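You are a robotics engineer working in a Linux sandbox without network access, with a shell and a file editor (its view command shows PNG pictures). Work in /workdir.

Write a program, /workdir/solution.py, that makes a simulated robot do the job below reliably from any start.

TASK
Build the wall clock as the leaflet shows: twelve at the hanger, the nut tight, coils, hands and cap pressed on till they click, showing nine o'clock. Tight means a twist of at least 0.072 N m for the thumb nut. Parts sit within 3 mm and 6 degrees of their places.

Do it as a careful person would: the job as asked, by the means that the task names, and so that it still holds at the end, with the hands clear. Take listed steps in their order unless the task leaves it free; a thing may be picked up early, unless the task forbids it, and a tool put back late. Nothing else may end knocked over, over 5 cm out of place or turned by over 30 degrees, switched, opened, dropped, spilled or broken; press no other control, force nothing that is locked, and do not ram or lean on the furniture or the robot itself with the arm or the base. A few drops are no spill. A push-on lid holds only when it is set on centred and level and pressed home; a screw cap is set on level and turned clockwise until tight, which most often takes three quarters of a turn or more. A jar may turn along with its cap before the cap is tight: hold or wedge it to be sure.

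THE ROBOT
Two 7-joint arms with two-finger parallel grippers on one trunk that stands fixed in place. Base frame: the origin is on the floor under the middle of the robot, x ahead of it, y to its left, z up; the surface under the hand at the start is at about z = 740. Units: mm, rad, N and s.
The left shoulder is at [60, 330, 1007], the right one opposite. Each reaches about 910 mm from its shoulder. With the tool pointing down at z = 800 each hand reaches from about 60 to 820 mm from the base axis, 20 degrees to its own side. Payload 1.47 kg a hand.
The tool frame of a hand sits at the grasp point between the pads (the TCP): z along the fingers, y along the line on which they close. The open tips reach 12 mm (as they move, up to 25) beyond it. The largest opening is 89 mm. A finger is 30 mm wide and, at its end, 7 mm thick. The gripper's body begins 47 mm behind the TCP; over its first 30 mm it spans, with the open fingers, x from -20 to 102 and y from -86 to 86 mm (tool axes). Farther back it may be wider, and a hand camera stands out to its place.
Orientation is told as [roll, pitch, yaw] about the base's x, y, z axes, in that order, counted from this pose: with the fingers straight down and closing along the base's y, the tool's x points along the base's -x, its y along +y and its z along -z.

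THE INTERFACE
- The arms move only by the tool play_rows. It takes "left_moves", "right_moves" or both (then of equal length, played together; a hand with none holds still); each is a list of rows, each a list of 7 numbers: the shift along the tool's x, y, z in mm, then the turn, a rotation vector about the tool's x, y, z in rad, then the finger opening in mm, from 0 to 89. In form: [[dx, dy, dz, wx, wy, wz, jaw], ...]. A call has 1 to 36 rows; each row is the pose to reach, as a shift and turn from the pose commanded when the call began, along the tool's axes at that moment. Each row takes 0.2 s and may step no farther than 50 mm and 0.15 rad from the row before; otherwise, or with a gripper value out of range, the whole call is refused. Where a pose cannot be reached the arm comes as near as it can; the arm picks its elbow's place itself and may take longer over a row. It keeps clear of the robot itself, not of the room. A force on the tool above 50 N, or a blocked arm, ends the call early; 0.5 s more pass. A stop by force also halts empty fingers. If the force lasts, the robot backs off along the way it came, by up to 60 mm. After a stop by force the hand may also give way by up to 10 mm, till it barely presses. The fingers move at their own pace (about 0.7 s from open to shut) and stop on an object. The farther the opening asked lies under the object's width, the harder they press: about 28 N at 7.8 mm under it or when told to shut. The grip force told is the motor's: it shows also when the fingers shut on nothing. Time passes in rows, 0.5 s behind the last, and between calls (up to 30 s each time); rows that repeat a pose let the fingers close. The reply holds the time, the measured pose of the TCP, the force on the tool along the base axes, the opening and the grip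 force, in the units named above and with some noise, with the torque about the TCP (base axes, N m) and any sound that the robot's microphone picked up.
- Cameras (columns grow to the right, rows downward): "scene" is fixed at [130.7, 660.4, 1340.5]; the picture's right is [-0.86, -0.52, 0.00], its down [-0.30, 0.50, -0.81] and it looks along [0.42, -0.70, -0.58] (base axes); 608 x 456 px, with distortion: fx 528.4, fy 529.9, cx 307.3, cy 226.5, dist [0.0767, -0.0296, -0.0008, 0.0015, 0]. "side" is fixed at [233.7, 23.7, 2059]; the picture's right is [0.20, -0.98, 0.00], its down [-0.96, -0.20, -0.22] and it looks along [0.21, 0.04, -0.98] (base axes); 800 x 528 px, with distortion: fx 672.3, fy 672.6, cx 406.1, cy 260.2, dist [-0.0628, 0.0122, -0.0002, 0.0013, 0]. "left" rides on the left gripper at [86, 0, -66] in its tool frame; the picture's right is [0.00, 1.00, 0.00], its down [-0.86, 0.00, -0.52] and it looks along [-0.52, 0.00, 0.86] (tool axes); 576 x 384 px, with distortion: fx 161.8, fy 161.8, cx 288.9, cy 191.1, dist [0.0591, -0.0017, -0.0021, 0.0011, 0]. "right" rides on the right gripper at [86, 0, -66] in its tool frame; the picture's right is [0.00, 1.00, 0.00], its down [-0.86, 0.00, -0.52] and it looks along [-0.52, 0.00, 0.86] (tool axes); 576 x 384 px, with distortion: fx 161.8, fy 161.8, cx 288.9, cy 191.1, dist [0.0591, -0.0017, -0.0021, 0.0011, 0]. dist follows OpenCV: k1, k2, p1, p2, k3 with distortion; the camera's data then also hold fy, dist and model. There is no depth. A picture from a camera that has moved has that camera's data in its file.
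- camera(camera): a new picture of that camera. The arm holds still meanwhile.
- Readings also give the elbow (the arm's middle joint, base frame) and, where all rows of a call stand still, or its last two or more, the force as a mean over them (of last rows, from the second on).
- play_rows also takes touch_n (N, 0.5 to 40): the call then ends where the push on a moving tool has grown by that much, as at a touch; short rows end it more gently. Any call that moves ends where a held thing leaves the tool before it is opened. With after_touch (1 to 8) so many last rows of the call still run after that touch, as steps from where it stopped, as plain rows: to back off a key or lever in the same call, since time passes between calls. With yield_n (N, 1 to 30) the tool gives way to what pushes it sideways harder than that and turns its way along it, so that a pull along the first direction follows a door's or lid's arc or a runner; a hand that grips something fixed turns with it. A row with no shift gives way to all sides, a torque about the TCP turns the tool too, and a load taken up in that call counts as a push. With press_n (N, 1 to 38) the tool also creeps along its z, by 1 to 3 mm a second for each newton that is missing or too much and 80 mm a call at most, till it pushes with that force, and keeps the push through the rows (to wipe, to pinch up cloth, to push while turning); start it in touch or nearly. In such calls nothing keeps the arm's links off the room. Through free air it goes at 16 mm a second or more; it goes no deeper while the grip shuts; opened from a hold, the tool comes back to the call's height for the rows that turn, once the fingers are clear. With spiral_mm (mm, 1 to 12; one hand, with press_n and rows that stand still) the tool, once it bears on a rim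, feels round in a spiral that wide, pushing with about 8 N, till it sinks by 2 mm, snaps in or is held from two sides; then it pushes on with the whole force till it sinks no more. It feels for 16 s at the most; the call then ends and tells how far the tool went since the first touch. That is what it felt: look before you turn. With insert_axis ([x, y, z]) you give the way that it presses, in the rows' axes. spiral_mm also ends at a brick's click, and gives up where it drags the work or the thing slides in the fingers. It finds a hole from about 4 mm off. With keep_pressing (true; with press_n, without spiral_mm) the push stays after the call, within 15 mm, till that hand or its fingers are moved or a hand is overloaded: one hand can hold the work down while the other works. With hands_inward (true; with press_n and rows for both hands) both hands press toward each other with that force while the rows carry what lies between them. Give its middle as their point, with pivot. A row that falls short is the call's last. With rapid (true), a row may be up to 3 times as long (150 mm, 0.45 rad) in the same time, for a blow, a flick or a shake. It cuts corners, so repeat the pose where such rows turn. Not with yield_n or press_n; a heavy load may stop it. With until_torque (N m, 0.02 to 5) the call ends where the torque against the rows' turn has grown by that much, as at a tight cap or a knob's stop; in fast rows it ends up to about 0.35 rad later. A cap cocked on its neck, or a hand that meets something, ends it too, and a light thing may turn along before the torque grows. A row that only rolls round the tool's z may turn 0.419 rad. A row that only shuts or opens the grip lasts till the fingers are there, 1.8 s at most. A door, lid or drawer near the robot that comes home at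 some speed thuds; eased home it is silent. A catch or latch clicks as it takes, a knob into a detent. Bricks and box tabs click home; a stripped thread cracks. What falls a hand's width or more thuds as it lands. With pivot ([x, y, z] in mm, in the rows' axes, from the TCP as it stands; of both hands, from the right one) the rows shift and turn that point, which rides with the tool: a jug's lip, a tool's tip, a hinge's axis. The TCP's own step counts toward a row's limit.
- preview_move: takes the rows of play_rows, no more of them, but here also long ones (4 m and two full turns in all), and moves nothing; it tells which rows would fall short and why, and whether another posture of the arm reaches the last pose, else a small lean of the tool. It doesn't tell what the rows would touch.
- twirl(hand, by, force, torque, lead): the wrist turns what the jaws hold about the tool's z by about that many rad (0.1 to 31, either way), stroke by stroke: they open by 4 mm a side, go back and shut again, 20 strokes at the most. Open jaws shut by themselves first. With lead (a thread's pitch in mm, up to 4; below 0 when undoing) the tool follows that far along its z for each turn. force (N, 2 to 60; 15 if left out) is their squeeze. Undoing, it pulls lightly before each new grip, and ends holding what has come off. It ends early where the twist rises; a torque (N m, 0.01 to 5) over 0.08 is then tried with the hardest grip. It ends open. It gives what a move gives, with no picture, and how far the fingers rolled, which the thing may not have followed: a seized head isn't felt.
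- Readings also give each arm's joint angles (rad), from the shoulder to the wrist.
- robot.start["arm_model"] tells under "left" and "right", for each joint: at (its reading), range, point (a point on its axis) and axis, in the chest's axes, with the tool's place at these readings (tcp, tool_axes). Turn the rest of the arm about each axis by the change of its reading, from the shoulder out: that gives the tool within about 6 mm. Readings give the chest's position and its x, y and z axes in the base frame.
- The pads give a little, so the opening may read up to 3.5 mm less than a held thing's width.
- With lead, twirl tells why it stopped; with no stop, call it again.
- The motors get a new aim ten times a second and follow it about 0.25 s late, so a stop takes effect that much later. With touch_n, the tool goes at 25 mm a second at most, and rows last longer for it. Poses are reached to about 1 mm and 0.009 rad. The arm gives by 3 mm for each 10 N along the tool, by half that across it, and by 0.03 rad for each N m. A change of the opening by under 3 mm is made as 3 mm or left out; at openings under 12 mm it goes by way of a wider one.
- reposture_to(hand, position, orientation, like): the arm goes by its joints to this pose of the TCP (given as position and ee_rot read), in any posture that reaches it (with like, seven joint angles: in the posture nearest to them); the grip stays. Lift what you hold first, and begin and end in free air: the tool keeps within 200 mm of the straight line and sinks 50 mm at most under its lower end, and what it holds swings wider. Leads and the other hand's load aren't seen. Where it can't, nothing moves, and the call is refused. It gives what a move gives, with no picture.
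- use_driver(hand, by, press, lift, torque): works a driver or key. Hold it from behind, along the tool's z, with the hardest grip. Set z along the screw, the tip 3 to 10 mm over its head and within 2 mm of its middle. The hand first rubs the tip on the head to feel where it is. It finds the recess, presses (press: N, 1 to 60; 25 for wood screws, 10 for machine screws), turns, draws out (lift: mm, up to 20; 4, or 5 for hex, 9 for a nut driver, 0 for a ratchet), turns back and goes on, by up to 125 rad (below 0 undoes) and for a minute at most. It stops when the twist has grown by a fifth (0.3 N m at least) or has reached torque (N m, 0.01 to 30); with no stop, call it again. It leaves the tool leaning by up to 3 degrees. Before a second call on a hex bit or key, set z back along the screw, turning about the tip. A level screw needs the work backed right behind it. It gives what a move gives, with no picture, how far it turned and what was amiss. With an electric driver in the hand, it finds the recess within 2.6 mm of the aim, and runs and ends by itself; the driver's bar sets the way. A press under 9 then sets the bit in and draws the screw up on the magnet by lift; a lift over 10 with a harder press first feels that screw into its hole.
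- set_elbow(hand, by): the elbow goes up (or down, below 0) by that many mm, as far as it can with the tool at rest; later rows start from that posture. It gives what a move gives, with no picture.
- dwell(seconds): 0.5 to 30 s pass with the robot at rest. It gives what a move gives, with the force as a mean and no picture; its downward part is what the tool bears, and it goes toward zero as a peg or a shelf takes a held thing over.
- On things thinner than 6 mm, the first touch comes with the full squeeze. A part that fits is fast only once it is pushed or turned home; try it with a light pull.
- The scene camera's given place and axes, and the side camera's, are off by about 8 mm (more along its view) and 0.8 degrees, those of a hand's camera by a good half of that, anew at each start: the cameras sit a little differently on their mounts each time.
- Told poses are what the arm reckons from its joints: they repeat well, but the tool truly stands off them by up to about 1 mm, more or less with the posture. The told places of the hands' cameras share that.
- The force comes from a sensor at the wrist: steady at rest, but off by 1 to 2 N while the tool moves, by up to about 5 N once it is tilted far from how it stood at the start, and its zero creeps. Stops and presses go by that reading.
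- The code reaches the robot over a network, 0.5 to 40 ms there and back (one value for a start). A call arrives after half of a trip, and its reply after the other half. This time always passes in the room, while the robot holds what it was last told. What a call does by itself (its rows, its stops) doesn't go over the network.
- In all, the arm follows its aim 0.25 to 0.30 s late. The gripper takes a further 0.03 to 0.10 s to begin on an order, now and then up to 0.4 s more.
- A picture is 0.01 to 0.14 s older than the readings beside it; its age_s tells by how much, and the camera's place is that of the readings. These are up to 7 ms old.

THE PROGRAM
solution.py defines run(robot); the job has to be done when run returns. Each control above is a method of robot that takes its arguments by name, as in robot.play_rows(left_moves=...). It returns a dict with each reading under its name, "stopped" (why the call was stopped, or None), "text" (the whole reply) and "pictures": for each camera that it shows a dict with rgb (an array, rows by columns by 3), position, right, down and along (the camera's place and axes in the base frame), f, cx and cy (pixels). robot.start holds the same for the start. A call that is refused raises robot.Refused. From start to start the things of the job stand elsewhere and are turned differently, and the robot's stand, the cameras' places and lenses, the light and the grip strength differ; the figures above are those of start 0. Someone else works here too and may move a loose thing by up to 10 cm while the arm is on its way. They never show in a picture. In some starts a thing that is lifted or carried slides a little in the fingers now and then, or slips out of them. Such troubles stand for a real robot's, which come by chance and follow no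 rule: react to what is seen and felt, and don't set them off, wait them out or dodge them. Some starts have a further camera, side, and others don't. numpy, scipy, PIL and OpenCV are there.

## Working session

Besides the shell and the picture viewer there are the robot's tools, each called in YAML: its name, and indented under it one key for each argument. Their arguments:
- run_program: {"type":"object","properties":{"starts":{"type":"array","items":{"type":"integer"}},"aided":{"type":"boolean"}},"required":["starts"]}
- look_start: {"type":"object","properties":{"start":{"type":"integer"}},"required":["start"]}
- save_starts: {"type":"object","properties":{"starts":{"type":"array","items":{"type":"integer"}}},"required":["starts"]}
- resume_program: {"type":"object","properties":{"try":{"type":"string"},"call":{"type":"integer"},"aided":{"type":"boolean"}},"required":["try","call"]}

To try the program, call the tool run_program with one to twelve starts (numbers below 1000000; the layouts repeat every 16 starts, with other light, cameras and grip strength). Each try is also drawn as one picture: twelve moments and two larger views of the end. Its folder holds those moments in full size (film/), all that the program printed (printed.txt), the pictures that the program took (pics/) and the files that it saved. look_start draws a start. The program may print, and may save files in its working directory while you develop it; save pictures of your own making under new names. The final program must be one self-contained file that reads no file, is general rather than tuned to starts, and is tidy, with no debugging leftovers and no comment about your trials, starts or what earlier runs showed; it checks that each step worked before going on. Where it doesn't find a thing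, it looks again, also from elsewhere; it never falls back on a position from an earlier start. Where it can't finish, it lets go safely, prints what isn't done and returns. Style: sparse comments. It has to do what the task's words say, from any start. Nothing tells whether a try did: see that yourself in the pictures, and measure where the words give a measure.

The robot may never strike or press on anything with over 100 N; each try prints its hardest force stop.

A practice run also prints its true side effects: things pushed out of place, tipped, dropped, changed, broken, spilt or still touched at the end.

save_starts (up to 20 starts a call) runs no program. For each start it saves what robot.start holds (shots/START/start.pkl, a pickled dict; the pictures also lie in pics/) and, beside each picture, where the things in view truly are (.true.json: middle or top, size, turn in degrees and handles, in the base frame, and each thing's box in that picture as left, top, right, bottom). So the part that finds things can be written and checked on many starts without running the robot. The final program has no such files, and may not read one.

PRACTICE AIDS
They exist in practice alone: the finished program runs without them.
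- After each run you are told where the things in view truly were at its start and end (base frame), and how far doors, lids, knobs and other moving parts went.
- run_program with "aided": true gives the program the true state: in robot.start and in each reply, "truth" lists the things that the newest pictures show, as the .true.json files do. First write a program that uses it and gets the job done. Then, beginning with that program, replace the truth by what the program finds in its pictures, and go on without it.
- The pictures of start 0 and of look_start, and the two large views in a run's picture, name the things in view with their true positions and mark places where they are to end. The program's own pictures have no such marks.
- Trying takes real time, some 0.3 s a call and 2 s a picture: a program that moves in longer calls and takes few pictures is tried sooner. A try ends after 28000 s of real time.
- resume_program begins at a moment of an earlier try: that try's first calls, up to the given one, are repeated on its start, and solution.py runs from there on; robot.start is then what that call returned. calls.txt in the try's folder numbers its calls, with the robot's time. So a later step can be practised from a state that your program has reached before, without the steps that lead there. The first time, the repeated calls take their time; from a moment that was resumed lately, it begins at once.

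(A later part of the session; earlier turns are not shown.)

run_program:
  starts: [14,0,17,19,20,21]
  aided: true

```text
start 14: the program ran to its end; ended at 1857 s after 718 calls; force stops 0; side effects: none; picture: runs/026_start14/film.png
truly, at the start (base frame, mm): clock movement middle [772.0, -14.0, 776.0], turned -9.0 degrees; pink clock face middle [643.0, 335.0, 768.0], turned -140.0 degrees; hour coil middle [538.0, 15.0, 760.0], turned -90.0 degrees; hour coil middle [552.0, -33.0, 760.0], turned 8.0 degrees; hour coil middle [593.0, 15.0, 760.0], turned -90.0 degrees; hour coil middle [593.0, -45.0, 760.0], turned -90.0 degrees; thumb nut middle [577.0, -85.0, 756.0], turned -77.0 degrees; hour hand middle [711.0, -50.0, 755.0], turned 70.0 degrees; minute hand middle [669.0, -148.0, 752.0], turned 26.0 degrees; pearl cap middle [490.0, -112.0, 746.0], turned -67.0 degrees; clock case middle [621.0, 140.0, 769.0], turned -90.0 degrees; green work board middle [643.0, 140.0, 757.0], turned -90.0 degrees
truly, at the end (base frame, mm): clock movement middle [599.0, 140.0, 784.0], turned -90.0 degrees; pink clock face middle [606.0, 141.0, 782.0], turned -91.0 degrees; hour coil middle [666.0, 141.0, 788.0], turned -67.0 degrees; hour coil middle [546.0, 141.0, 788.0], turned -112.0 degrees; hour coil middle [606.0, 81.0, 788.0], turned -157.0 degrees; hour coil middle [607.0, 201.0, 788.0], turned 157.0 degrees; thumb nut middle [607.0, 140.0, 784.0], turned 125.0 degrees; hour hand middle [711.0, -50.0, 755.0], turned 70.0 degrees; minute hand middle [669.0, -148.0, 752.0], turned 27.0 degrees; pearl cap middle [490.0, -112.0, 746.0], turned -67.0 degrees
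#82 Once more, as the movement slipped in the fingers
#160 Once more, as the movement slipped in the fingers
#293 Once more, as the coil slipped in the fingers
#380 Once more, as the coil slipped in the fingers
#477 Once more, as the coil won't lie upright
#602 Once more, as the nut slipped in the fingers
#631 Once more, as the nut slipped in the fingers
#640 Once more, as the fingers can't get at the nut
#647 Once more, as the fingers can't get at the nut
#654 Once more, as the fingers can't get at the nut
#661 Once more, as the fingers can't get at the nut
#668 Once more, as the fingers can't get at the nut
#675 Once more, as the fingers can't get at the nut
#682 Once more, as the fingers can't get at the nut
#689 Once more, as the fingers can't get at the nut
#696 Once more, as the fingers can't get at the nut
#703 Once more, as the fingers can't get at the nut
#710 Once more, as the fingers can't get at the nut
#717 Once more, as the fingers can't get at the nut
#717 Stopped, as it went wrong too often. Not done: nut, hour hand, minute hand, cap

start 0: the program ran to its end; ended at 2079 s after 882 calls; force stops 1, the hardest at 50 N; side effects: none; picture: runs/026_start0/film.png
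truly, at the start (base frame, mm): clock movement middle [706.0, -112.0, 776.0], turned 91.0 degrees; pink clock face middle [593.0, 285.0, 768.0], turned -140.0 degrees; hour coil middle [438.0, 20.0, 748.0], turned -64.0 degrees; hour coil middle [426.0, -100.0, 747.0], turned -155.0 degrees; hour coil middle [543.0, -35.0, 760.0], turned -90.0 degrees; hour coil middle [543.0, -95.0, 760.0], turned -90.0 degrees; thumb nut middle [519.0, -138.0, 756.0], turned 101.0 degrees; hour hand middle [610.0, -72.0, 755.0], turned -98.0 degrees; minute hand middle [638.0, -193.0, 755.0], turned -141.0 degrees; pearl cap middle [361.0, -47.0, 746.0], turned -148.0 degrees; clock case middle [571.0, 90.0, 769.0], turned -90.0 degrees; green work board middle [593.0, 90.0, 757.0], turned -90.0 degrees
truly, at the end (base frame, mm): clock movement middle [548.0, 92.0, 785.0], turned -91.0 degrees; pink clock face middle [557.0, 92.0, 782.0], turned -91.0 degrees; hour coil middle [617.0, 90.0, 788.0], turned -68.0 degrees; hour coil middle [556.0, 31.0, 788.0], turned -23.0 degrees; hour coil middle [558.0, 151.0, 788.0], turned 22.0 degrees; hour coil middle [497.0, 92.0, 788.0], turned 134.0 degrees; thumb nut middle [556.0, 92.0, 784.0], turned 121.0 degrees; hour hand middle [557.0, 104.0, 793.0], turned -92.0 degrees; minute hand middle [576.0, 91.0, 801.0], turned -91.0 degrees; pearl cap middle [556.0, 92.0, 810.0], turned -141.0 degrees
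#79 Once more, as the movement slipped in the fingers
#135 Once more, as the movement slipped in the fingers
#213 Once more, as the face slipped in the fingers
#243 Once more, as the face slipped in the fingers
#276 Once more, as the face slipped in the fingers
#387 Once more, as the coil has slid in the fingers
#497 Once more, as the coil slipped in the fingers
#587 Once more, as the nut slipped in the fingers
#657 Once more, as the hour hand slipped in the fingers
#681 Once more, as the hour hand slipped in the fingers
#709 Once more, as the hour hand slipped in the fingers
#795 Once more, as the minute hand slipped in the fingers
#881 The clock is built.

start 17: the program ran to its end; ended at 4276 s after 1695 calls; force stops 0; side effects: none; picture: runs/026_start17/film.png
truly, at the start (base frame, mm): clock movement middle [664.0, -41.0, 776.0], turned -80.0 degrees; pink clock face middle [593.0, 335.0, 768.0], turned -140.0 degrees; hour coil middle [431.0, 25.0, 748.0], turned 21.0 degrees; hour coil middle [407.0, -21.0, 748.0], turned -117.0 degrees; hour coil middle [535.0, 25.0, 760.0], turned -141.0 degrees; hour coil middle [543.0, -45.0, 760.0], turned -90.0 degrees; thumb nut middle [504.0, -164.0, 744.0], turned -23.0 degrees; hour hand middle [587.0, -19.0, 755.0], turned 127.0 degrees; minute hand middle [674.0, -149.0, 751.0], turned -51.0 degrees; pearl cap middle [455.0, -81.0, 758.0], turned 63.0 degrees; clock case middle [571.0, 140.0, 769.0], turned -90.0 degrees; green work board middle [593.0, 140.0, 757.0], turned -90.0 degrees
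truly, at the end (base frame, mm): clock movement middle [550.0, 142.0, 785.0], turned -90.0 degrees; pink clock face middle [558.0, 142.0, 782.0], turned -90.0 degrees; hour coil middle [498.0, 141.0, 788.0], turned -111.0 degrees; hour coil middle [557.0, 81.0, 788.0], turned -158.0 degrees; hour coil middle [618.0, 141.0, 788.0], turned -112.0 degrees; hour coil middle [558.0, 201.0, 788.0], turned 130.0 degrees; thumb nut middle [558.0, 142.0, 784.0], turned 83.0 degrees; hour hand middle [585.0, 87.0, 783.0], turned -142.0 degrees; minute hand middle [622.0, -192.0, 743.0], turned -62.0 degrees; pearl cap middle [455.0, -81.0, 758.0], turned 63.0 degrees; clock case middle [571.0, 141.0, 769.0], turned -90.0 degrees
#79 Once more, as the movement slipped in the fingers
#122 Once more, as the movement slipped in the fingers
#186 Once more, as the face slipped in the fingers
#236 Once more, as the coil slipped in the fingers
#297 Once more, as the coil slipped in the fingers
#437 Once more, as the nut slipped in the fingers
#471 Once more, as the nut slipped in the fingers
#498 Once more, as the nut slipped in the fingers
#610 Once more, as the hour hand slipped in the fingers
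#633 Once more, as the fingers can't get at the hour hand
#759 Once more, as the fingers can't get at the hour hand
#875 Once more, as the fingers can't get at the hour hand
#975 Once more, as the fingers can't get at the hour hand
#1066 Once more, as the fingers can't get at the hour hand
#1131 Once more, as the fingers can't get at the hour hand
#1183 Once more, as the fingers can't get at the hour hand
#1233 Once more, as the fingers can't get at the hour hand
#1323 Once more, as the fingers can't get at the hour hand
#1434 Once more, as the fingers can't get at the hour hand
#1496 Once more, as the fingers can't get at the hour hand
#1588 Once more, as the fingers can't get at the hour hand
#1691 Once more, as the fingers can't get at the hour hand
#1691 Stopped, as it went wrong too often. Not done: hour hand, minute hand, cap

start 19: the program ran to its end; ended at 1894 s after 733 calls; force stops 0; side effects: none; picture: runs/026_start19/film.png
truly, at the start (base frame, mm): clock movement middle [817.0, 176.0, 776.0], turned -86.0 degrees; pink clock face middle [693.0, 335.0, 768.0], turned -140.0 degrees; hour coil middle [525.0, 58.0, 748.0], turned 79.0 degrees; hour coil middle [532.0, -9.0, 747.0], turned -73.0 degrees; hour coil middle [632.0, 11.0, 760.0], turned -135.0 degrees; hour coil middle [643.0, -45.0, 760.0], turned -90.0 degrees; thumb nut middle [643.0, -105.0, 756.0], turned -90.0 degrees; hour hand middle [697.0, -7.0, 755.0], turned -92.0 degrees; minute hand middle [741.0, -123.0, 755.0], turned -68.0 degrees; pearl cap middle [427.0, -25.0, 746.0], turned 21.0 degrees; clock case middle [671.0, 140.0, 769.0], turned -90.0 degrees; green work board middle [693.0, 140.0, 757.0], turned -90.0 degrees
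truly, at the end (base frame, mm): clock movement middle [649.0, 141.0, 785.0], turned -91.0 degrees; pink clock face middle [657.0, 141.0, 782.0], turned -90.0 degrees; hour coil middle [596.0, 141.0, 788.0], turned -68.0 degrees; hour coil middle [656.0, 81.0, 788.0], turned 113.0 degrees; hour coil middle [716.0, 140.0, 788.0], turned -112.0 degrees; hour coil middle [657.0, 201.0, 788.0], turned 21.0 degrees; thumb nut middle [657.0, 140.0, 784.0], turned 174.0 degrees; hour hand middle [657.0, 153.0, 793.0], turned -89.0 degrees; minute hand middle [677.0, 140.0, 801.0], turned -90.0 degrees; pearl cap middle [657.0, 140.0, 811.0], turned 52.0 degrees
#412 Once more, as the nut slipped in the fingers
#487 Once more, as the hour hand slipped in the fingers
#560 Once more, as the minute hand slipped in the fingers
#605 Once more, as the minute hand slipped in the fingers
#732 The clock is built.

start 20: the program ran to its end; ended at 4690 s after 1849 calls; force stops 1, the hardest at 50 N; side effects: none; picture: runs/026_start20/film.png
truly, at the start (base frame, mm): clock movement middle [714.0, -14.0, 776.0], turned -5.0 degrees; pink clock face middle [593.0, 335.0, 768.0], turned -140.0 degrees; hour coil middle [420.0, -5.0, 748.0], turned -25.0 degrees; hour coil middle [409.0, -71.0, 748.0], turned -153.0 degrees; hour coil middle [543.0, 15.0, 760.0], turned -90.0 degrees; hour coil middle [543.0, -45.0, 760.0], turned -90.0 degrees; thumb nut middle [543.0, -105.0, 756.0], turned -90.0 degrees; hour hand middle [610.0, -22.0, 755.0], turned -98.0 degrees; minute hand middle [665.0, -101.0, 755.0], turned -43.0 degrees; pearl cap middle [523.0, -155.0, 746.0], turned 96.0 degrees; clock case middle [571.0, 140.0, 769.0], turned -90.0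 degrees; green work board middle [593.0, 140.0, 757.0], turned -90.0 degrees
truly, at the end (base frame, mm): clock movement middle [554.0, 140.0, 785.0], turned -90.0 degrees; pink clock face middle [561.0, 140.0, 782.0], turned -89.0 degrees; hour coil middle [501.0, 139.0, 788.0], turned 128.0 degrees; hour coil middle [562.0, 80.0, 788.0], turned 158.0 degrees; hour coil middle [621.0, 140.0, 788.0], turned -54.0 degrees; hour coil middle [561.0, 200.0, 788.0], turned 158.0 degrees; thumb nut middle [562.0, 140.0, 784.0], turned -68.0 degrees; hour hand middle [562.0, 153.0, 793.0], turned -91.0 degrees; minute hand middle [557.0, 3.0, 756.0], turned -66.0 degrees; pearl cap middle [523.0, -155.0, 746.0], turned 96.0 degrees; clock case middle [574.0, 140.0, 769.0], turned -90.0 degrees
#76 Once more, as the movement slipped in the fingers
#228 Once more, as the coil doesn't go on
#260 Once more, as the coil slipped in the fingers
#350 Once more, as the coil slipped in the fingers
#577 Once more, as the minute hand slipped in the fingers
#718 Once more, as the minute hand won't lie upright
#919 Once more, as the fingers can't get at the minute hand
#993 Once more, as the minute hand slipped in the fingers
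#1103 Once more, as the minute hand won't lie upright
#1441 Once more, as the fingers can't get at the minute hand
#1846 Stopped, as no minute hand was found. Not done: minute hand, cap

start 21: the program ran to its end; ended at 1917 s after 821 calls; force stops 0; side effects: none; picture: runs/026_start21/film.png
truly, at the start (base frame, mm): clock movement middle [760.0, -33.0, 776.0], turned 41.0 degrees; pink clock face middle [643.0, 335.0, 768.0], turned -140.0 degrees; hour coil middle [470.0, 106.0, 748.0], turned 8.0 degrees; hour coil middle [473.0, -34.0, 748.0], turned 92.0 degrees; hour coil middle [593.0, 15.0, 760.0], turned -90.0 degrees; hour coil middle [561.0, -37.0, 760.0], turned -33.0 degrees; thumb nut middle [593.0, -105.0, 756.0], turned -90.0 degrees; hour hand middle [660.0, -22.0, 755.0], turned -98.0 degrees; minute hand middle [660.0, -93.0, 755.0], turned 50.0 degrees; pearl cap middle [507.0, -99.0, 758.0], turned 28.0 degrees; clock case middle [621.0, 140.0, 769.0], turned -90.0 degrees; green work board middle [643.0, 140.0, 757.0], turned -90.0 degrees
truly, at the end (base frame, mm): clock movement middle [598.0, 140.0, 784.0], turned -90.0 degrees; pink clock face middle [606.0, 141.0, 782.0], turned -89.0 degrees; hour coil middle [606.0, 200.0, 788.0], turned 113.0 degrees; hour coil middle [563.0, -32.0, 773.0], turned 137.0 degrees; hour coil middle [666.0, 141.0, 788.0], turned -69.0 degrees; hour coil middle [561.0, -37.0, 760.0], turned -33.0 degrees; thumb nut middle [593.0, -105.0, 756.0], turned -90.0 degrees; hour hand middle [660.0, -22.0, 755.0], turned -98.0 degrees; minute hand middle [660.0, -93.0, 755.0], turned 50.0 degrees; pearl cap middle [507.0, -99.0, 758.0], turned 28.0 degrees
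#98 Once more, as the movement slipped in the fingers
#147 Once more, as the movement slipped in the fingers
#245 Once more, as the face slipped in the fingers
#302 Once more, as the face slipped in the fingers
#391 Once more, as the coil doesn't go on
#819 Stopped, as no coil was found. Not done: coil, coil, nut, hour hand, minute hand, cap
```

```bash
cd /workdir && ls && wc -l p*.py
```

```text
__pycache__
ba.py
cal0.pkl
cal0.py
cal1.pkl
cal1.py
cal2.py
clean.py
core.py
dev2.py
devlog.py
e.py
e1.py
e2.py
e3.py
e4.py
e5.py
ev.sh
f1.py
film.py
fix1.py
fix2.py
fix3.py
fix4.py
fix5.py
fix6.py
h.py
kin.py
lay.py
lg.sh
lib0.py
mk.sh
mounts.pkl
o1.txt
o2.txt
old1
p1_base.py
p2_shapes.py
p3_view.py
p4_arm.py
p5_find.py
p6_bench.py
p6_read.py
p7_job.py
pics
runs
s1.py
s10.py
s11.py
s12.py
s13.py
s14.py
s15.py
s16.py
s17.py
s18.py
s19.py
s2.py
s20.py
s21.py
s22.py
s23.py
s24.py
s25.py
s26.py
s27.py
s28.py
s29.py
s3.py
s30.py
s31.py
s32.py
s33.py
s34.py
s35.py
s4.py
s5.py
s6.py
s7.py
s8.py
s9.py
shots
solution.py
start0
sub.py
t2.py
t3.py
tools.py
v
x1.py
x2.py
  114 p1_base.py
  169 p2_shapes.py
  170 p3_view.py
  153 p4_arm.py
  257 p5_find.py
  300 p6_bench.py
  153 p6_read.py
  470 p7_job.py
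 1786 total
```

```bash
cd /workdir && cat p7_job.py
```

```text
PARKED = {"left": vec(300, 380, 1000), "right": vec(300, -330, 1000)}
OVERVIEW = ((610, 260), (610, 20), (490, -130), (470, 90), (490, 330))
SURVEY = {"right": ((-145, -330), (-5, -200), (35, -330)), "left": ((5, 90), (-205, -20), (-205, -220), (100, -60))}
FARTHER_SURVEY = {"right": ((-250, -420), (-60, -120)), "left": ((-190, 190), (60, 260), (-150, 400), (50, 420))}
# Over the face's underside: where a part's foot ends, and how much higher it may stand once it has found its post.
SEATS = {"coil": (4, 3.0), "nut": (4, 6.8), "hour": (13, 3.0), "minute": (20.5, 3.5), "cap": (28.4, 2.5)}
# For a push with the finger tips: their opening, and the height of the part.
PUSHES = {"coil": (2, 16.4), "hour": (7.5, 6.8), "minute": (5.5, 6.7), "cap": (2, 11.5)}
SHAFT_PLACE = (CASE_FLOOR - FACE_SEAT) * UP


class Job:
    def __init__(self, robot):
        self.robot, self.bench = robot, Bench()
        self.arms = self.left, self.right = Arm(robot, "left"), Arm(robot, "right")
        self.busy, self.offered, self.nut_top, self.misses = None, False, UP, []

    def go(self, arm, p, axes, jaw=None):
        if self.busy not in (None, arm):
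            self.park(self.busy)
        self.busy = arm
        arm.travel(p, axes, self.bench.peaks(), jaw)

    def park(self, arm):
        arm.travel(PARKED[arm.side], tool_axes(0), self.bench.peaks())

    def nearer(self, place):
        left, right = (apart(place, arm.shoulder) for arm in self.arms)
        return self.left if left < max(700, right + 20) else self.right

    def look_around(self, arm, target, count, offset=0.0, farther=1.0):
        outward = bearing(target - arm.shoulder)
        sides = outward + (np.arange(count) + 0.5 + offset) * 2 * math.pi / count - math.pi
        poses = [pose for pose in (self.bench.vantage(arm, target, side, farther) for side in sides) if pose]
        poses.sort(key=lambda pose: wrap(bearing(pose[1][:, 0]) - outward), reverse=wrap(bearing(arm.axes[:, 0]) - outward) > 0)
        views = []
        for p, axes in poses if len(poses) > 1 else ():
            self.go(arm, p, axes, 89)
            views.append(arm.look())
        return views

    def look_down(self, arm, eye, azimuth, tilt=0.0):
        for turn in (0, 30, -30, 60, -60, 100, -100):
            axes = tool_axes(azimuth + rad(turn), tilt)
            if arm.chain.posture(eye - axes @ LENS_PLACE, axes) is not None:
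                self.go(arm, eye - axes @ LENS_PLACE, axes, 89)
                return [arm.look()]
        return []

    def prepare(self):
        for arm in self.arms[::-1]:
            arm.reposture(PARKED[arm.side], tool_axes(0), arm.chain.posture(PARKED[arm.side], tool_axes(0)))
        views = self.overview()
        for arm, aside in ((self.right, -440), (self.left, 380)):
            self.go(arm, vec(500, self.bench.board.p[1] + aside, 830), tool_axes(0), 89)
            arm.finger_views = [arm.look()]
            arm.grip(30)
            arm.finger_views.append(arm.look())
            arm.grip(89)
            arm.mount = calibrate(arm.mount, arm.finger_views)
        for view in views:
            view.set_mount(self.left.mount)
        read_overview(self.bench, views)
        self.sight_face(recalibrate=True)
        self.survey()
        return True

    def overview(self, least=2, ignored=()):
        views = []
        for count, (x, y) in enumerate(OVERVIEW, 1):
            views += self.look_down(self.left, vec(x, y, 1080), 0, rad(35))
            if count >= least and read_overview(self.bench, views, ignored):
                return views
        raise Trouble("the work board, the case or the face isn't in sight")

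    def survey(self, wide=False):
        views = []
        for arm in self.arms if self.busy is self.left else self.arms[::-1]:
            for x, y in SURVEY[arm.side] + FARTHER_SURVEY[arm.side] * wide:
                views += self.look_down(arm, self.bench.board.world(vec(x, y, 200)), rad(70 if arm is self.left else -80))
        read_survey(self.bench, views)

    def confirm(self, body, least):
        if body.score < least:
            self.overview()
            raise Trouble(f"the {NAMES[body.kind]} isn't where it was seen")

    def sight_face(self, recalibrate=False):
        arm, face = self.left, self.bench.face
        views = self.look_around(arm, face.world(4 * UP), 4, farther=1.25)
        dial = find_dial(face, views) if views else Body("dial", face.p)
        self.confirm(dial, 0.28)
        if recalibrate and dial.tilt < rad(3):
            level = min((TABLE, BOARD_TOP, BOARD_TOP + NEST_PLACE[2]), key=lambda level: abs(level - dial.p[2]))
            dial = Body("dial", vec(*dial.p[:2], level), spin(UP * dial.yaw))
            arm.mount = calibrate(arm.mount, arm.finger_views, dial, views)
            fit(dial, views, (1.5, 1, 0.8))
        face.p, face.axes = dial.p, dial.axes

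    def sight_case(self):
        case, others = self.bench.case, [self.bench.movement] if self.bench.movement else []
        views = self.look_around(self.left, case.p + 20 * UP, 4, farther=1.15)
        self.confirm(fit(slide(case, views, grid(8, 1), others), views, freedom=FLAT, others=others), 0.2)
        return views

    def sight_post(self, pin):
        """Measures where the clock stands, from around one of its pins or else its shaft."""
        clock = self.bench.face
        views = self.look_around(self.left, clock.world(22 * UP if pin is None else pin + 8 * UP), 3)
        self.confirm(fit(slide(clock, views, grid(5, 1)), views, (2.5, 1.5, 1), FLAT), 0.2)
        return Body("shaft", clock.world(SHAFT_PLACE)) if pin is None else Body("pin", clock.world(pin)), views

    def leads(self, kind, sweep):
        """Places where such a part may lie; those that have led to nothing come last."""
        if kind == "movement":
            return [self.bench.movement.middle] if self.bench.movement else []

        def doubt(spot):
            return spot.unlike[kind] + 2 * sum(missed == kind and apart(spot.p, place) < 15 for missed, place in self.misses)

        likely = sorted((spot for spot in self.bench.spots if spot.unlike[kind] < 4 + 1.5 * sweep), key=doubt)
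        return [spot.p for spot in likely[:1 + 2 * sweep]]

    def find(self, kind):
        for sweep in range(4):
            if sweep and kind == "movement":
                self.overview(len(OVERVIEW), [place for missed, place in self.misses if missed == kind and sweep == 2])
            elif sweep:
                self.survey(wide=sweep > 1)
            for place in self.leads(kind, sweep):
                body = self.examine(kind, place)
                if body:
                    return body
                self.misses.append((kind, place))
        raise Unfinished(f"no {NAMES[kind]} was found")

    def examine(self, kind, place):
        bench, arm, views = self.bench, self.nearer(place), []
        for count, offset, sure in ((4, 0.0, 1.0 if kind == "cap" else 0.46), (3, 0.2, 0.0)):
            target = vec(*place[:2], bench.level_at(place) + 5)
            views += self.look_around(arm, target, count, offset, 1.3 if kind == "movement" else 1.0)
            if views and kind != "movement":
                place = update_spots(bench, views, kind, place)
            if not views or place is None:
                return None
            poses = identify(bench, kind, place, views)
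            if poses and poses[0].score > sure:
                if kind == "movement":
                    bench.movement = poses[0]
                return self.feel_cap(poses) if kind == "cap" and poses[0].tilt < rad(100) else poses[0]
        return None

    def feel_cap(self, poses):
        """A cap that lies aslant looks much like an upright one, but stands higher."""
        plan = plan_feeling(self.bench, self.arms, poses[0])
        if not plan:
            return poses[0]
        arm, places, axes = plan
        self.go(arm, places[0] + 20 * UP, axes, 4)
        heights = []
        for place in places:
            arm.move(place + 20 * UP, step=10)
            heights.append(arm.lower(place - 2 * UP, 17, 2.5))
            arm.move(place + 20 * UP, step=6)
        height = heights[0] - heights[1]
        if not 8.5 < height < 15:
            raise Trouble("the cap isn't felt where it was seen")
        return next(pose for pose in poses if (pose.tilt < LEVEL) == (height < 11.25))

    def seize(self, arm, body, p, axes, jaw, width):
        """Comes down on the part, looking once more that it is still there, and shuts the fingers."""
        closing, name = axes[:, 1], NAMES[body.kind]
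        rise = unit(UP - closing * closing[2])
        self.go(arm, p + (36 if body.kind == "movement" else 24) * rise, axes, jaw)
        check = fit(body.copy(), [arm.look()], (2, 1.2, 0.8), SHIFTS[:2])
        if check.score < (0.1 if body.kind == "cap" else 0.2) or np.linalg.norm(check.p - body.p) > 2.5:
            raise Trouble(f"the {name} has moved")
        if arm.lower(p) > 2.5:
            self.bench.snags.append((p, closing))
            raise Trouble(f"something is in the way of the fingers at the {name}")
        if arm.stopped:
            arm.move(arm.p + 0.7 * rise)
        arm.grip(0)
        if abs(arm.width - width) > 2.5:
            arm.grip(jaw)
            raise Trouble(f"the grip missed the {name}")
        arm.held, arm.held_width = body.within(arm.p, arm.axes), arm.width
        return rise

    def grasp(self, arm, grasp):
        rise = self.seize(arm, grasp.body, grasp.p, grasp.axes, grasp.jaw, grasp.width)
        arm.held.p[1] -= arm.held.world(grip_of(grasp.body)[1])[1]
        self.bench.spots = self.bench.other_spots(grasp.body)
        if grasp.body is self.bench.movement:
            self.bench.movement = None
        return rise

    def take(self, arm, grasp):
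        rise = self.grasp(arm, grasp)
        arm.move(arm.aim + 20 * rise, step=8)

    def release(self, arm, opening=6.0):
        body, arm.held = arm.carried, None
        arm.grip(arm.width + opening)
        arm.move(arm.aim + 45 * UP, step=12)
        return body

    def nest(self, yaw):
        return Body("dial", self.bench.board.world(NEST_PLACE), spin(UP * yaw))

    def lay_down(self, arm):
        bench, kind = self.bench, arm.held.kind
        if kind == "dial":
            pose = tool_for(arm.held, self.nest(arm.carried.yaw))
        else:
            stages = bench.stages((self.left, arm), {"movement": 42, "minute": 30, "hour": 22}.get(kind, 12))
            pose = plan_laying(bench, arm, sorted(stages, key=lambda stage: apart(stage, arm.carried.middle) < 25))
        if pose is None:
            raise Unfinished(f"there is no room to lay down the {NAMES[kind]}")
        self.go(arm, pose[0] + 26 * UP, pose[1])
        arm.lower(pose[0] - 0.5 * UP, 16, 3)
        self.expect(self.release(arm, 10))

    def expect(self, body):
        """Notes about where a part that has left the fingers lies."""
        bench, place = self.bench, vec(*body.middle[:2], self.bench.level_at(body.middle))
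        if body.kind == "dial":
            bench.face = Body("face", body.p, body.axes)
        elif body.kind == "movement":
            bench.movement = rough_movement(place)
        else:
            bench.spots.append(Spot(place, LOOKS[body.kind]))
        if body.kind == "nut":
            self.nut_top = body.axes[:, 2]

    def roll(self, cap, arm, line, axes):
        self.go(arm, line[0] + 14 * UP, axes, 4)
        down, up = (np.outer(heights, UP) for heights in ((10, 7, 5, 3.5, 2, 1, 0), (0, 1, 2, 4, 8, 16, 30)))
        arm.play([(p, axes) for p in (*(line[0] + down), *line, *(line[-1] + up))], touch_n=14.0)
        self.bench.spots = self.bench.other_spots(cap)
        self.expect(Body("cap", line.mean(0) + (line[-1] - line[0]) / 4))

    def ferry(self, body, arm, grasp):
        self.take(arm, grasp)
        self.lay_down(arm)

    def drag(self, body, arm, line, axes):
        self.go(arm, line[0] + 25 * UP, axes, 4)
        arm.lower(line[0] - 5 * UP, 20, 2.5)
        arm.play([(vec(*p[:2], arm.p[2]), axes) for p in line], press_n=4.0)
        arm.move(arm.aim + 40 * UP, step=10)
        self.expect(Body(body.kind, body.p + line[-1] - line[0], body.axes))

    def fetch(self, kind, goals, body=None):
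        """Ends with the part upright in the left hand, after laying it over and nearer as often as need be."""
        for _ in range(7):
            body = body or self.find(kind)
            body = topped(body, self.nut_top) if kind == "nut" else body
            grasp = plan_fitting(self.bench, self.left, body, goals)
            if grasp:
                return self.take(self.left, grasp)
            self.shift(body)
            body = None
        raise Trouble(f"the {NAMES[kind]} won't lie upright")

    def shift(self, body):
        for plan, act in ((plan_rolling, self.roll), (plan_ferry, self.ferry), (plan_dragging, self.drag)):
            way = plan(self.bench, self.arms, body)
            if way:
                return act(body, *way)
        self.misses.append((body.kind, body.middle))
        raise Trouble(f"the fingers can't get at the {NAMES[body.kind]}")

    def hover(self, goal, height):
        """Brings the held part over its place and makes sure of how it lies in the fingers."""
        arm, self.offered = self.left, True
        p, axes = tool_for(arm.held, goal)
        self.go(arm, p + height * UP, axes)
        arm.held = held_as_seen(arm.carried, arm.look()).within(arm.p, arm.axes)
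        p, axes = tool_for(arm.held, goal)
        arm.move(p + height * UP, axes)
        return p

    def ease_in(self, p, play, slow):
        """Lowers the held part; where it stands on the top of its post, it feels round lightly till it slips on."""
        arm = self.left
        for radius in (1.0, 1.0, 2.0, 2.0, None):
            if arm.lower(p - 1.5 * UP, slow, 3.0) - 1.5 < play:
                return
            if radius:
                level = vec(*p[:2], arm.p[2])
                rows = [level + radius * share * heading(18 * share) for share in np.sqrt(np.linspace(0, 1, 33))] + [level] * 2
                arm.play([(row, arm.aim_axes) for row in rows], press_n=3.0)
                p = vec(*arm.p[:2], p[2])
        raise Trouble(f"the {NAMES[arm.held.kind]} doesn't go on")

    def fit_movement(self):
        bench, views = self.bench, self.sight_case()
        goal = Body("movement", bench.case.p + CASE_FLOOR * UP, bench.case.axes)
        if bench.movement_in:
            bench.movement = seen = fit(goal.copy(), views, others=[bench.case])
            if seen.score > 0.3 and np.linalg.norm(seen.p - goal.p) < 2.5 and seen.tilt < rad(3):
                return True
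            bench.movement_in = False
            self.overview()
        self.fetch("movement", [goal])
        self.ease_in(self.hover(goal, 26), 2.0, 20)
        self.release(self.left, 10)
        bench.movement, bench.movement_in = goal, True
        return False

    def carry_face(self, goal):
        arm, face = self.left, self.bench.face
        self.seize(arm, Body("dial", face.p, face.axes), *plan_pinch(self.bench, arm, goal), 26, 8)
        arm.move(arm.aim + 40 * UP, step=8)
        self.ease_in(self.hover(goal, 46), 2.5, 18)
        self.expect(self.release(arm, 10))

    def fit_face(self):
        bench = self.bench
        self.sight_face()
        face, seat = bench.face, bench.case.p + FACE_SEAT * UP
        if apart(face.p, seat) > 165:
            if not self.offered or self.fit_movement():
                self.carry_face(Body("dial", vec(*bench.movement.p[:2], seat[2]), bench.case.axes))
            return False
        level = abs(face.p[2] - seat[2]) < 2 and face.tilt < rad(1.5)
        if not (level and apart(face.p, seat) < 5 and abs(wrap(face.yaw - bench.case.yaw)) < rad(6)):
            self.carry_face(self.nest(face.yaw))
            return False
        posts = [Body("pin", pin) for pin in PINS] + [Body("shaft", SHAFT_PLACE)]
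        bench.face = Body("face", vec(*face.p[:2], seat[2]), spin(UP * face.yaw), face.solids + posts)
        bench.movement, bench.face_on = None, True
        return True

    def fit_small(self, kind, pin=None):
        bench, arm, clock = self.bench, self.left, self.bench.face
        post, views = self.sight_post(pin)
        level = clock.p[2] + SEATS[kind][0]
        mounted = on_post(kind, vec(*post.p[:2], level), views, clock) if self.offered else None
        if not mounted:
            arm.fastened = False
            fit(slide(post, views, grid(1.5, 0.25), [clock]), views, (1.2, 0.8, 0.8), SHIFTS[:2], [clock])
        seat = vec(*(mounted or post).p[:2], level)
        yaws = clock.yaw + (vec(POINTING[kind]) if kind in POINTING else np.radians(np.arange(0, 360, 15)))
        goals = [Body(kind, seat, spin(UP * yaw)) for yaw in yaws]
        if arm.fastened and (kind not in POINTING or abs(wrap(mounted.yaw - yaws[0])) < rad(3.5)):
            clock.solids = clock.solids + [Body(kind, seat, mounted.axes).within(clock.p, clock.axes)]
            bench.spots = bench.other_spots(mounted)
            return True
        if mounted and (arm.fastened or kind == "nut" and self.nut_top[2] > 0):
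            self.turn_in_place(mounted, goals)
        else:
            self.fetch(kind, goals, mounted)
            self.put_on(goals, (9.6 if pin is not None else 32.4) - SEATS[kind][0])
        return False

    def put_on(self, goals, post_height):
        arm, kind = self.left, self.left.held.kind
        goal = seat_for(self.bench, arm, arm.held, goals)
        if goal is None:
            raise Trouble(f"the {NAMES[kind]} lies awkwardly in the fingers")
        p = self.hover(goal, post_height + 8)
        self.ease_in(p, SEATS[kind][1], 40)
        if kind == "nut" and arm.p[2] - p[2] < 2.5:
            arm.held = topped(arm.carried, -UP).within(arm.p, arm.axes)
            raise Trouble("the nut slides over the thread, so it is upside down")
        if kind == "nut":
            return self.screw_down(p)
        if not arm.fastened:
            arm.press(22.0)
        self.release(arm)
        if not arm.fastened:
            self.push_home(goal)

    def push_home(self, goal):
        arm, (jaw, height) = self.left, PUSHES[goal.kind]
        p = goal.p + (height + tip_depth(jaw)) * UP
        arm.move(p + 20 * UP, jaw=jaw, step=10, hold=4)
        if arm.lower(p - UP, 10) < 5.5:
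            arm.press(32.0)
        arm.move(arm.aim + 40 * UP, step=12)

    def screw_down(self, seated):
        """A nut that only spins and never meets a stop isn't on the thread, so it is upside down."""
        arm = self.left
        axes, arm.held, told = arm.aim_axes, None, ""
        for _ in range(7):
            told += arm.read(self.robot.twirl(hand=arm.side, by=9.6, force=20.0, torque=0.1, lead=0.8))
            arm.grip(33)
            if arm.fastened:
                break
            arm.move(seated + 1.2 * UP, axes, step=2)
        self.nut_top = UP if "stopped" in told else -UP
        arm.move(arm.aim + 45 * UP, step=12)

    def turn_in_place(self, mounted, goals):
        """Tightens a nut that sits loose on the thread, or sets a clock hand that has clicked on askew."""
        arm, grasp = self.left, plan_fitting(self.bench, self.left, mounted, goals)
        if not grasp:
            raise Trouble(f"the fingers can't get at the {NAMES[mounted.kind]}")
        self.grasp(arm, grasp)
        if mounted.kind == "nut":
            return self.screw_down(tool_for(arm.held, Body("nut", goals[0].p, mounted.axes))[0])
        arm.move(*tool_for(arm.held, Body(mounted.kind, arm.carried.p, goals[0].axes)), hold=2, until_torque=0.3)
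        self.release(arm)

    def recover(self):
        """Lays down what is still held, notes where a lost part fell, and lifts the hand clear."""
        arm, held = self.busy, self.busy and self.busy.held
        if held:
            arm.held = None
            arm.grip(0)
            peaks = self.bench.peaks()
            at_post = (peaks[apart(peaks, arm.p) < 25, 2] > arm.p[2] - 26).any()
            if not arm.fastened and arm.width > (arm.held_width - 2.5 if at_post else 1.2):
                arm.held, arm.held_width = held, arm.width
            else:
                self.expect(held.riding(arm.p, arm.axes))
                arm.grip(arm.width + 8)
        if arm and arm.aim[2] < 880:
            arm.move(arm.aim + 40 * UP, step=10)
        if held and arm.held:
            self.lay_down(arm)
        elif held and held.kind in ("dial", "movement"):
            self.overview(len(OVERVIEW))

    def attempt(self, step, *arguments):
        """A step looks whether its part is in place, and tries to put it there if not."""
        self.offered = self.left.fastened = troubled = False
        self.left.balked, self.right.balked, self.bench.snags = [], [], []
        for _ in range(14):
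            try:
                if troubled:
                    self.recover()
                troubled = False
                if step(*arguments):
                    return
            except (Trouble, self.robot.Refused) as trouble:
                print("Once more, as", trouble)
                troubled = True
        raise Unfinished("it went wrong too often")

    def finish(self):
        for arm in self.arms:
            if arm.held:
                arm.held = None
                arm.lower(vec(*arm.aim[:2], TABLE + 20), 60, 3)
                arm.grip(arm.width + 10)
                arm.move(arm.aim + 45 * UP, step=12)
        if self.busy:
            with contextlib.suppress(Trouble, self.robot.Refused):
                self.park(self.busy)


def run(robot):
    job = Job(robot)
    steps = [("finding the parts", job.prepare), ("movement", job.fit_movement), ("face", job.fit_face)]
    steps += [("coil", job.fit_small, "coil", pin) for pin in PINS]
    steps += [(NAMES[kind], job.fit_small, kind) for kind in ("nut", "hour", "minute", "cap")]
    try:
        while steps:
            job.attempt(*steps[0][1:])
            steps.pop(0)
        print("The clock is built.")
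    except Unfinished as reason:
        print(f"Stopped, as {reason}. Not done:", ", ".join(step[0] for step in steps))
    job.finish()
```

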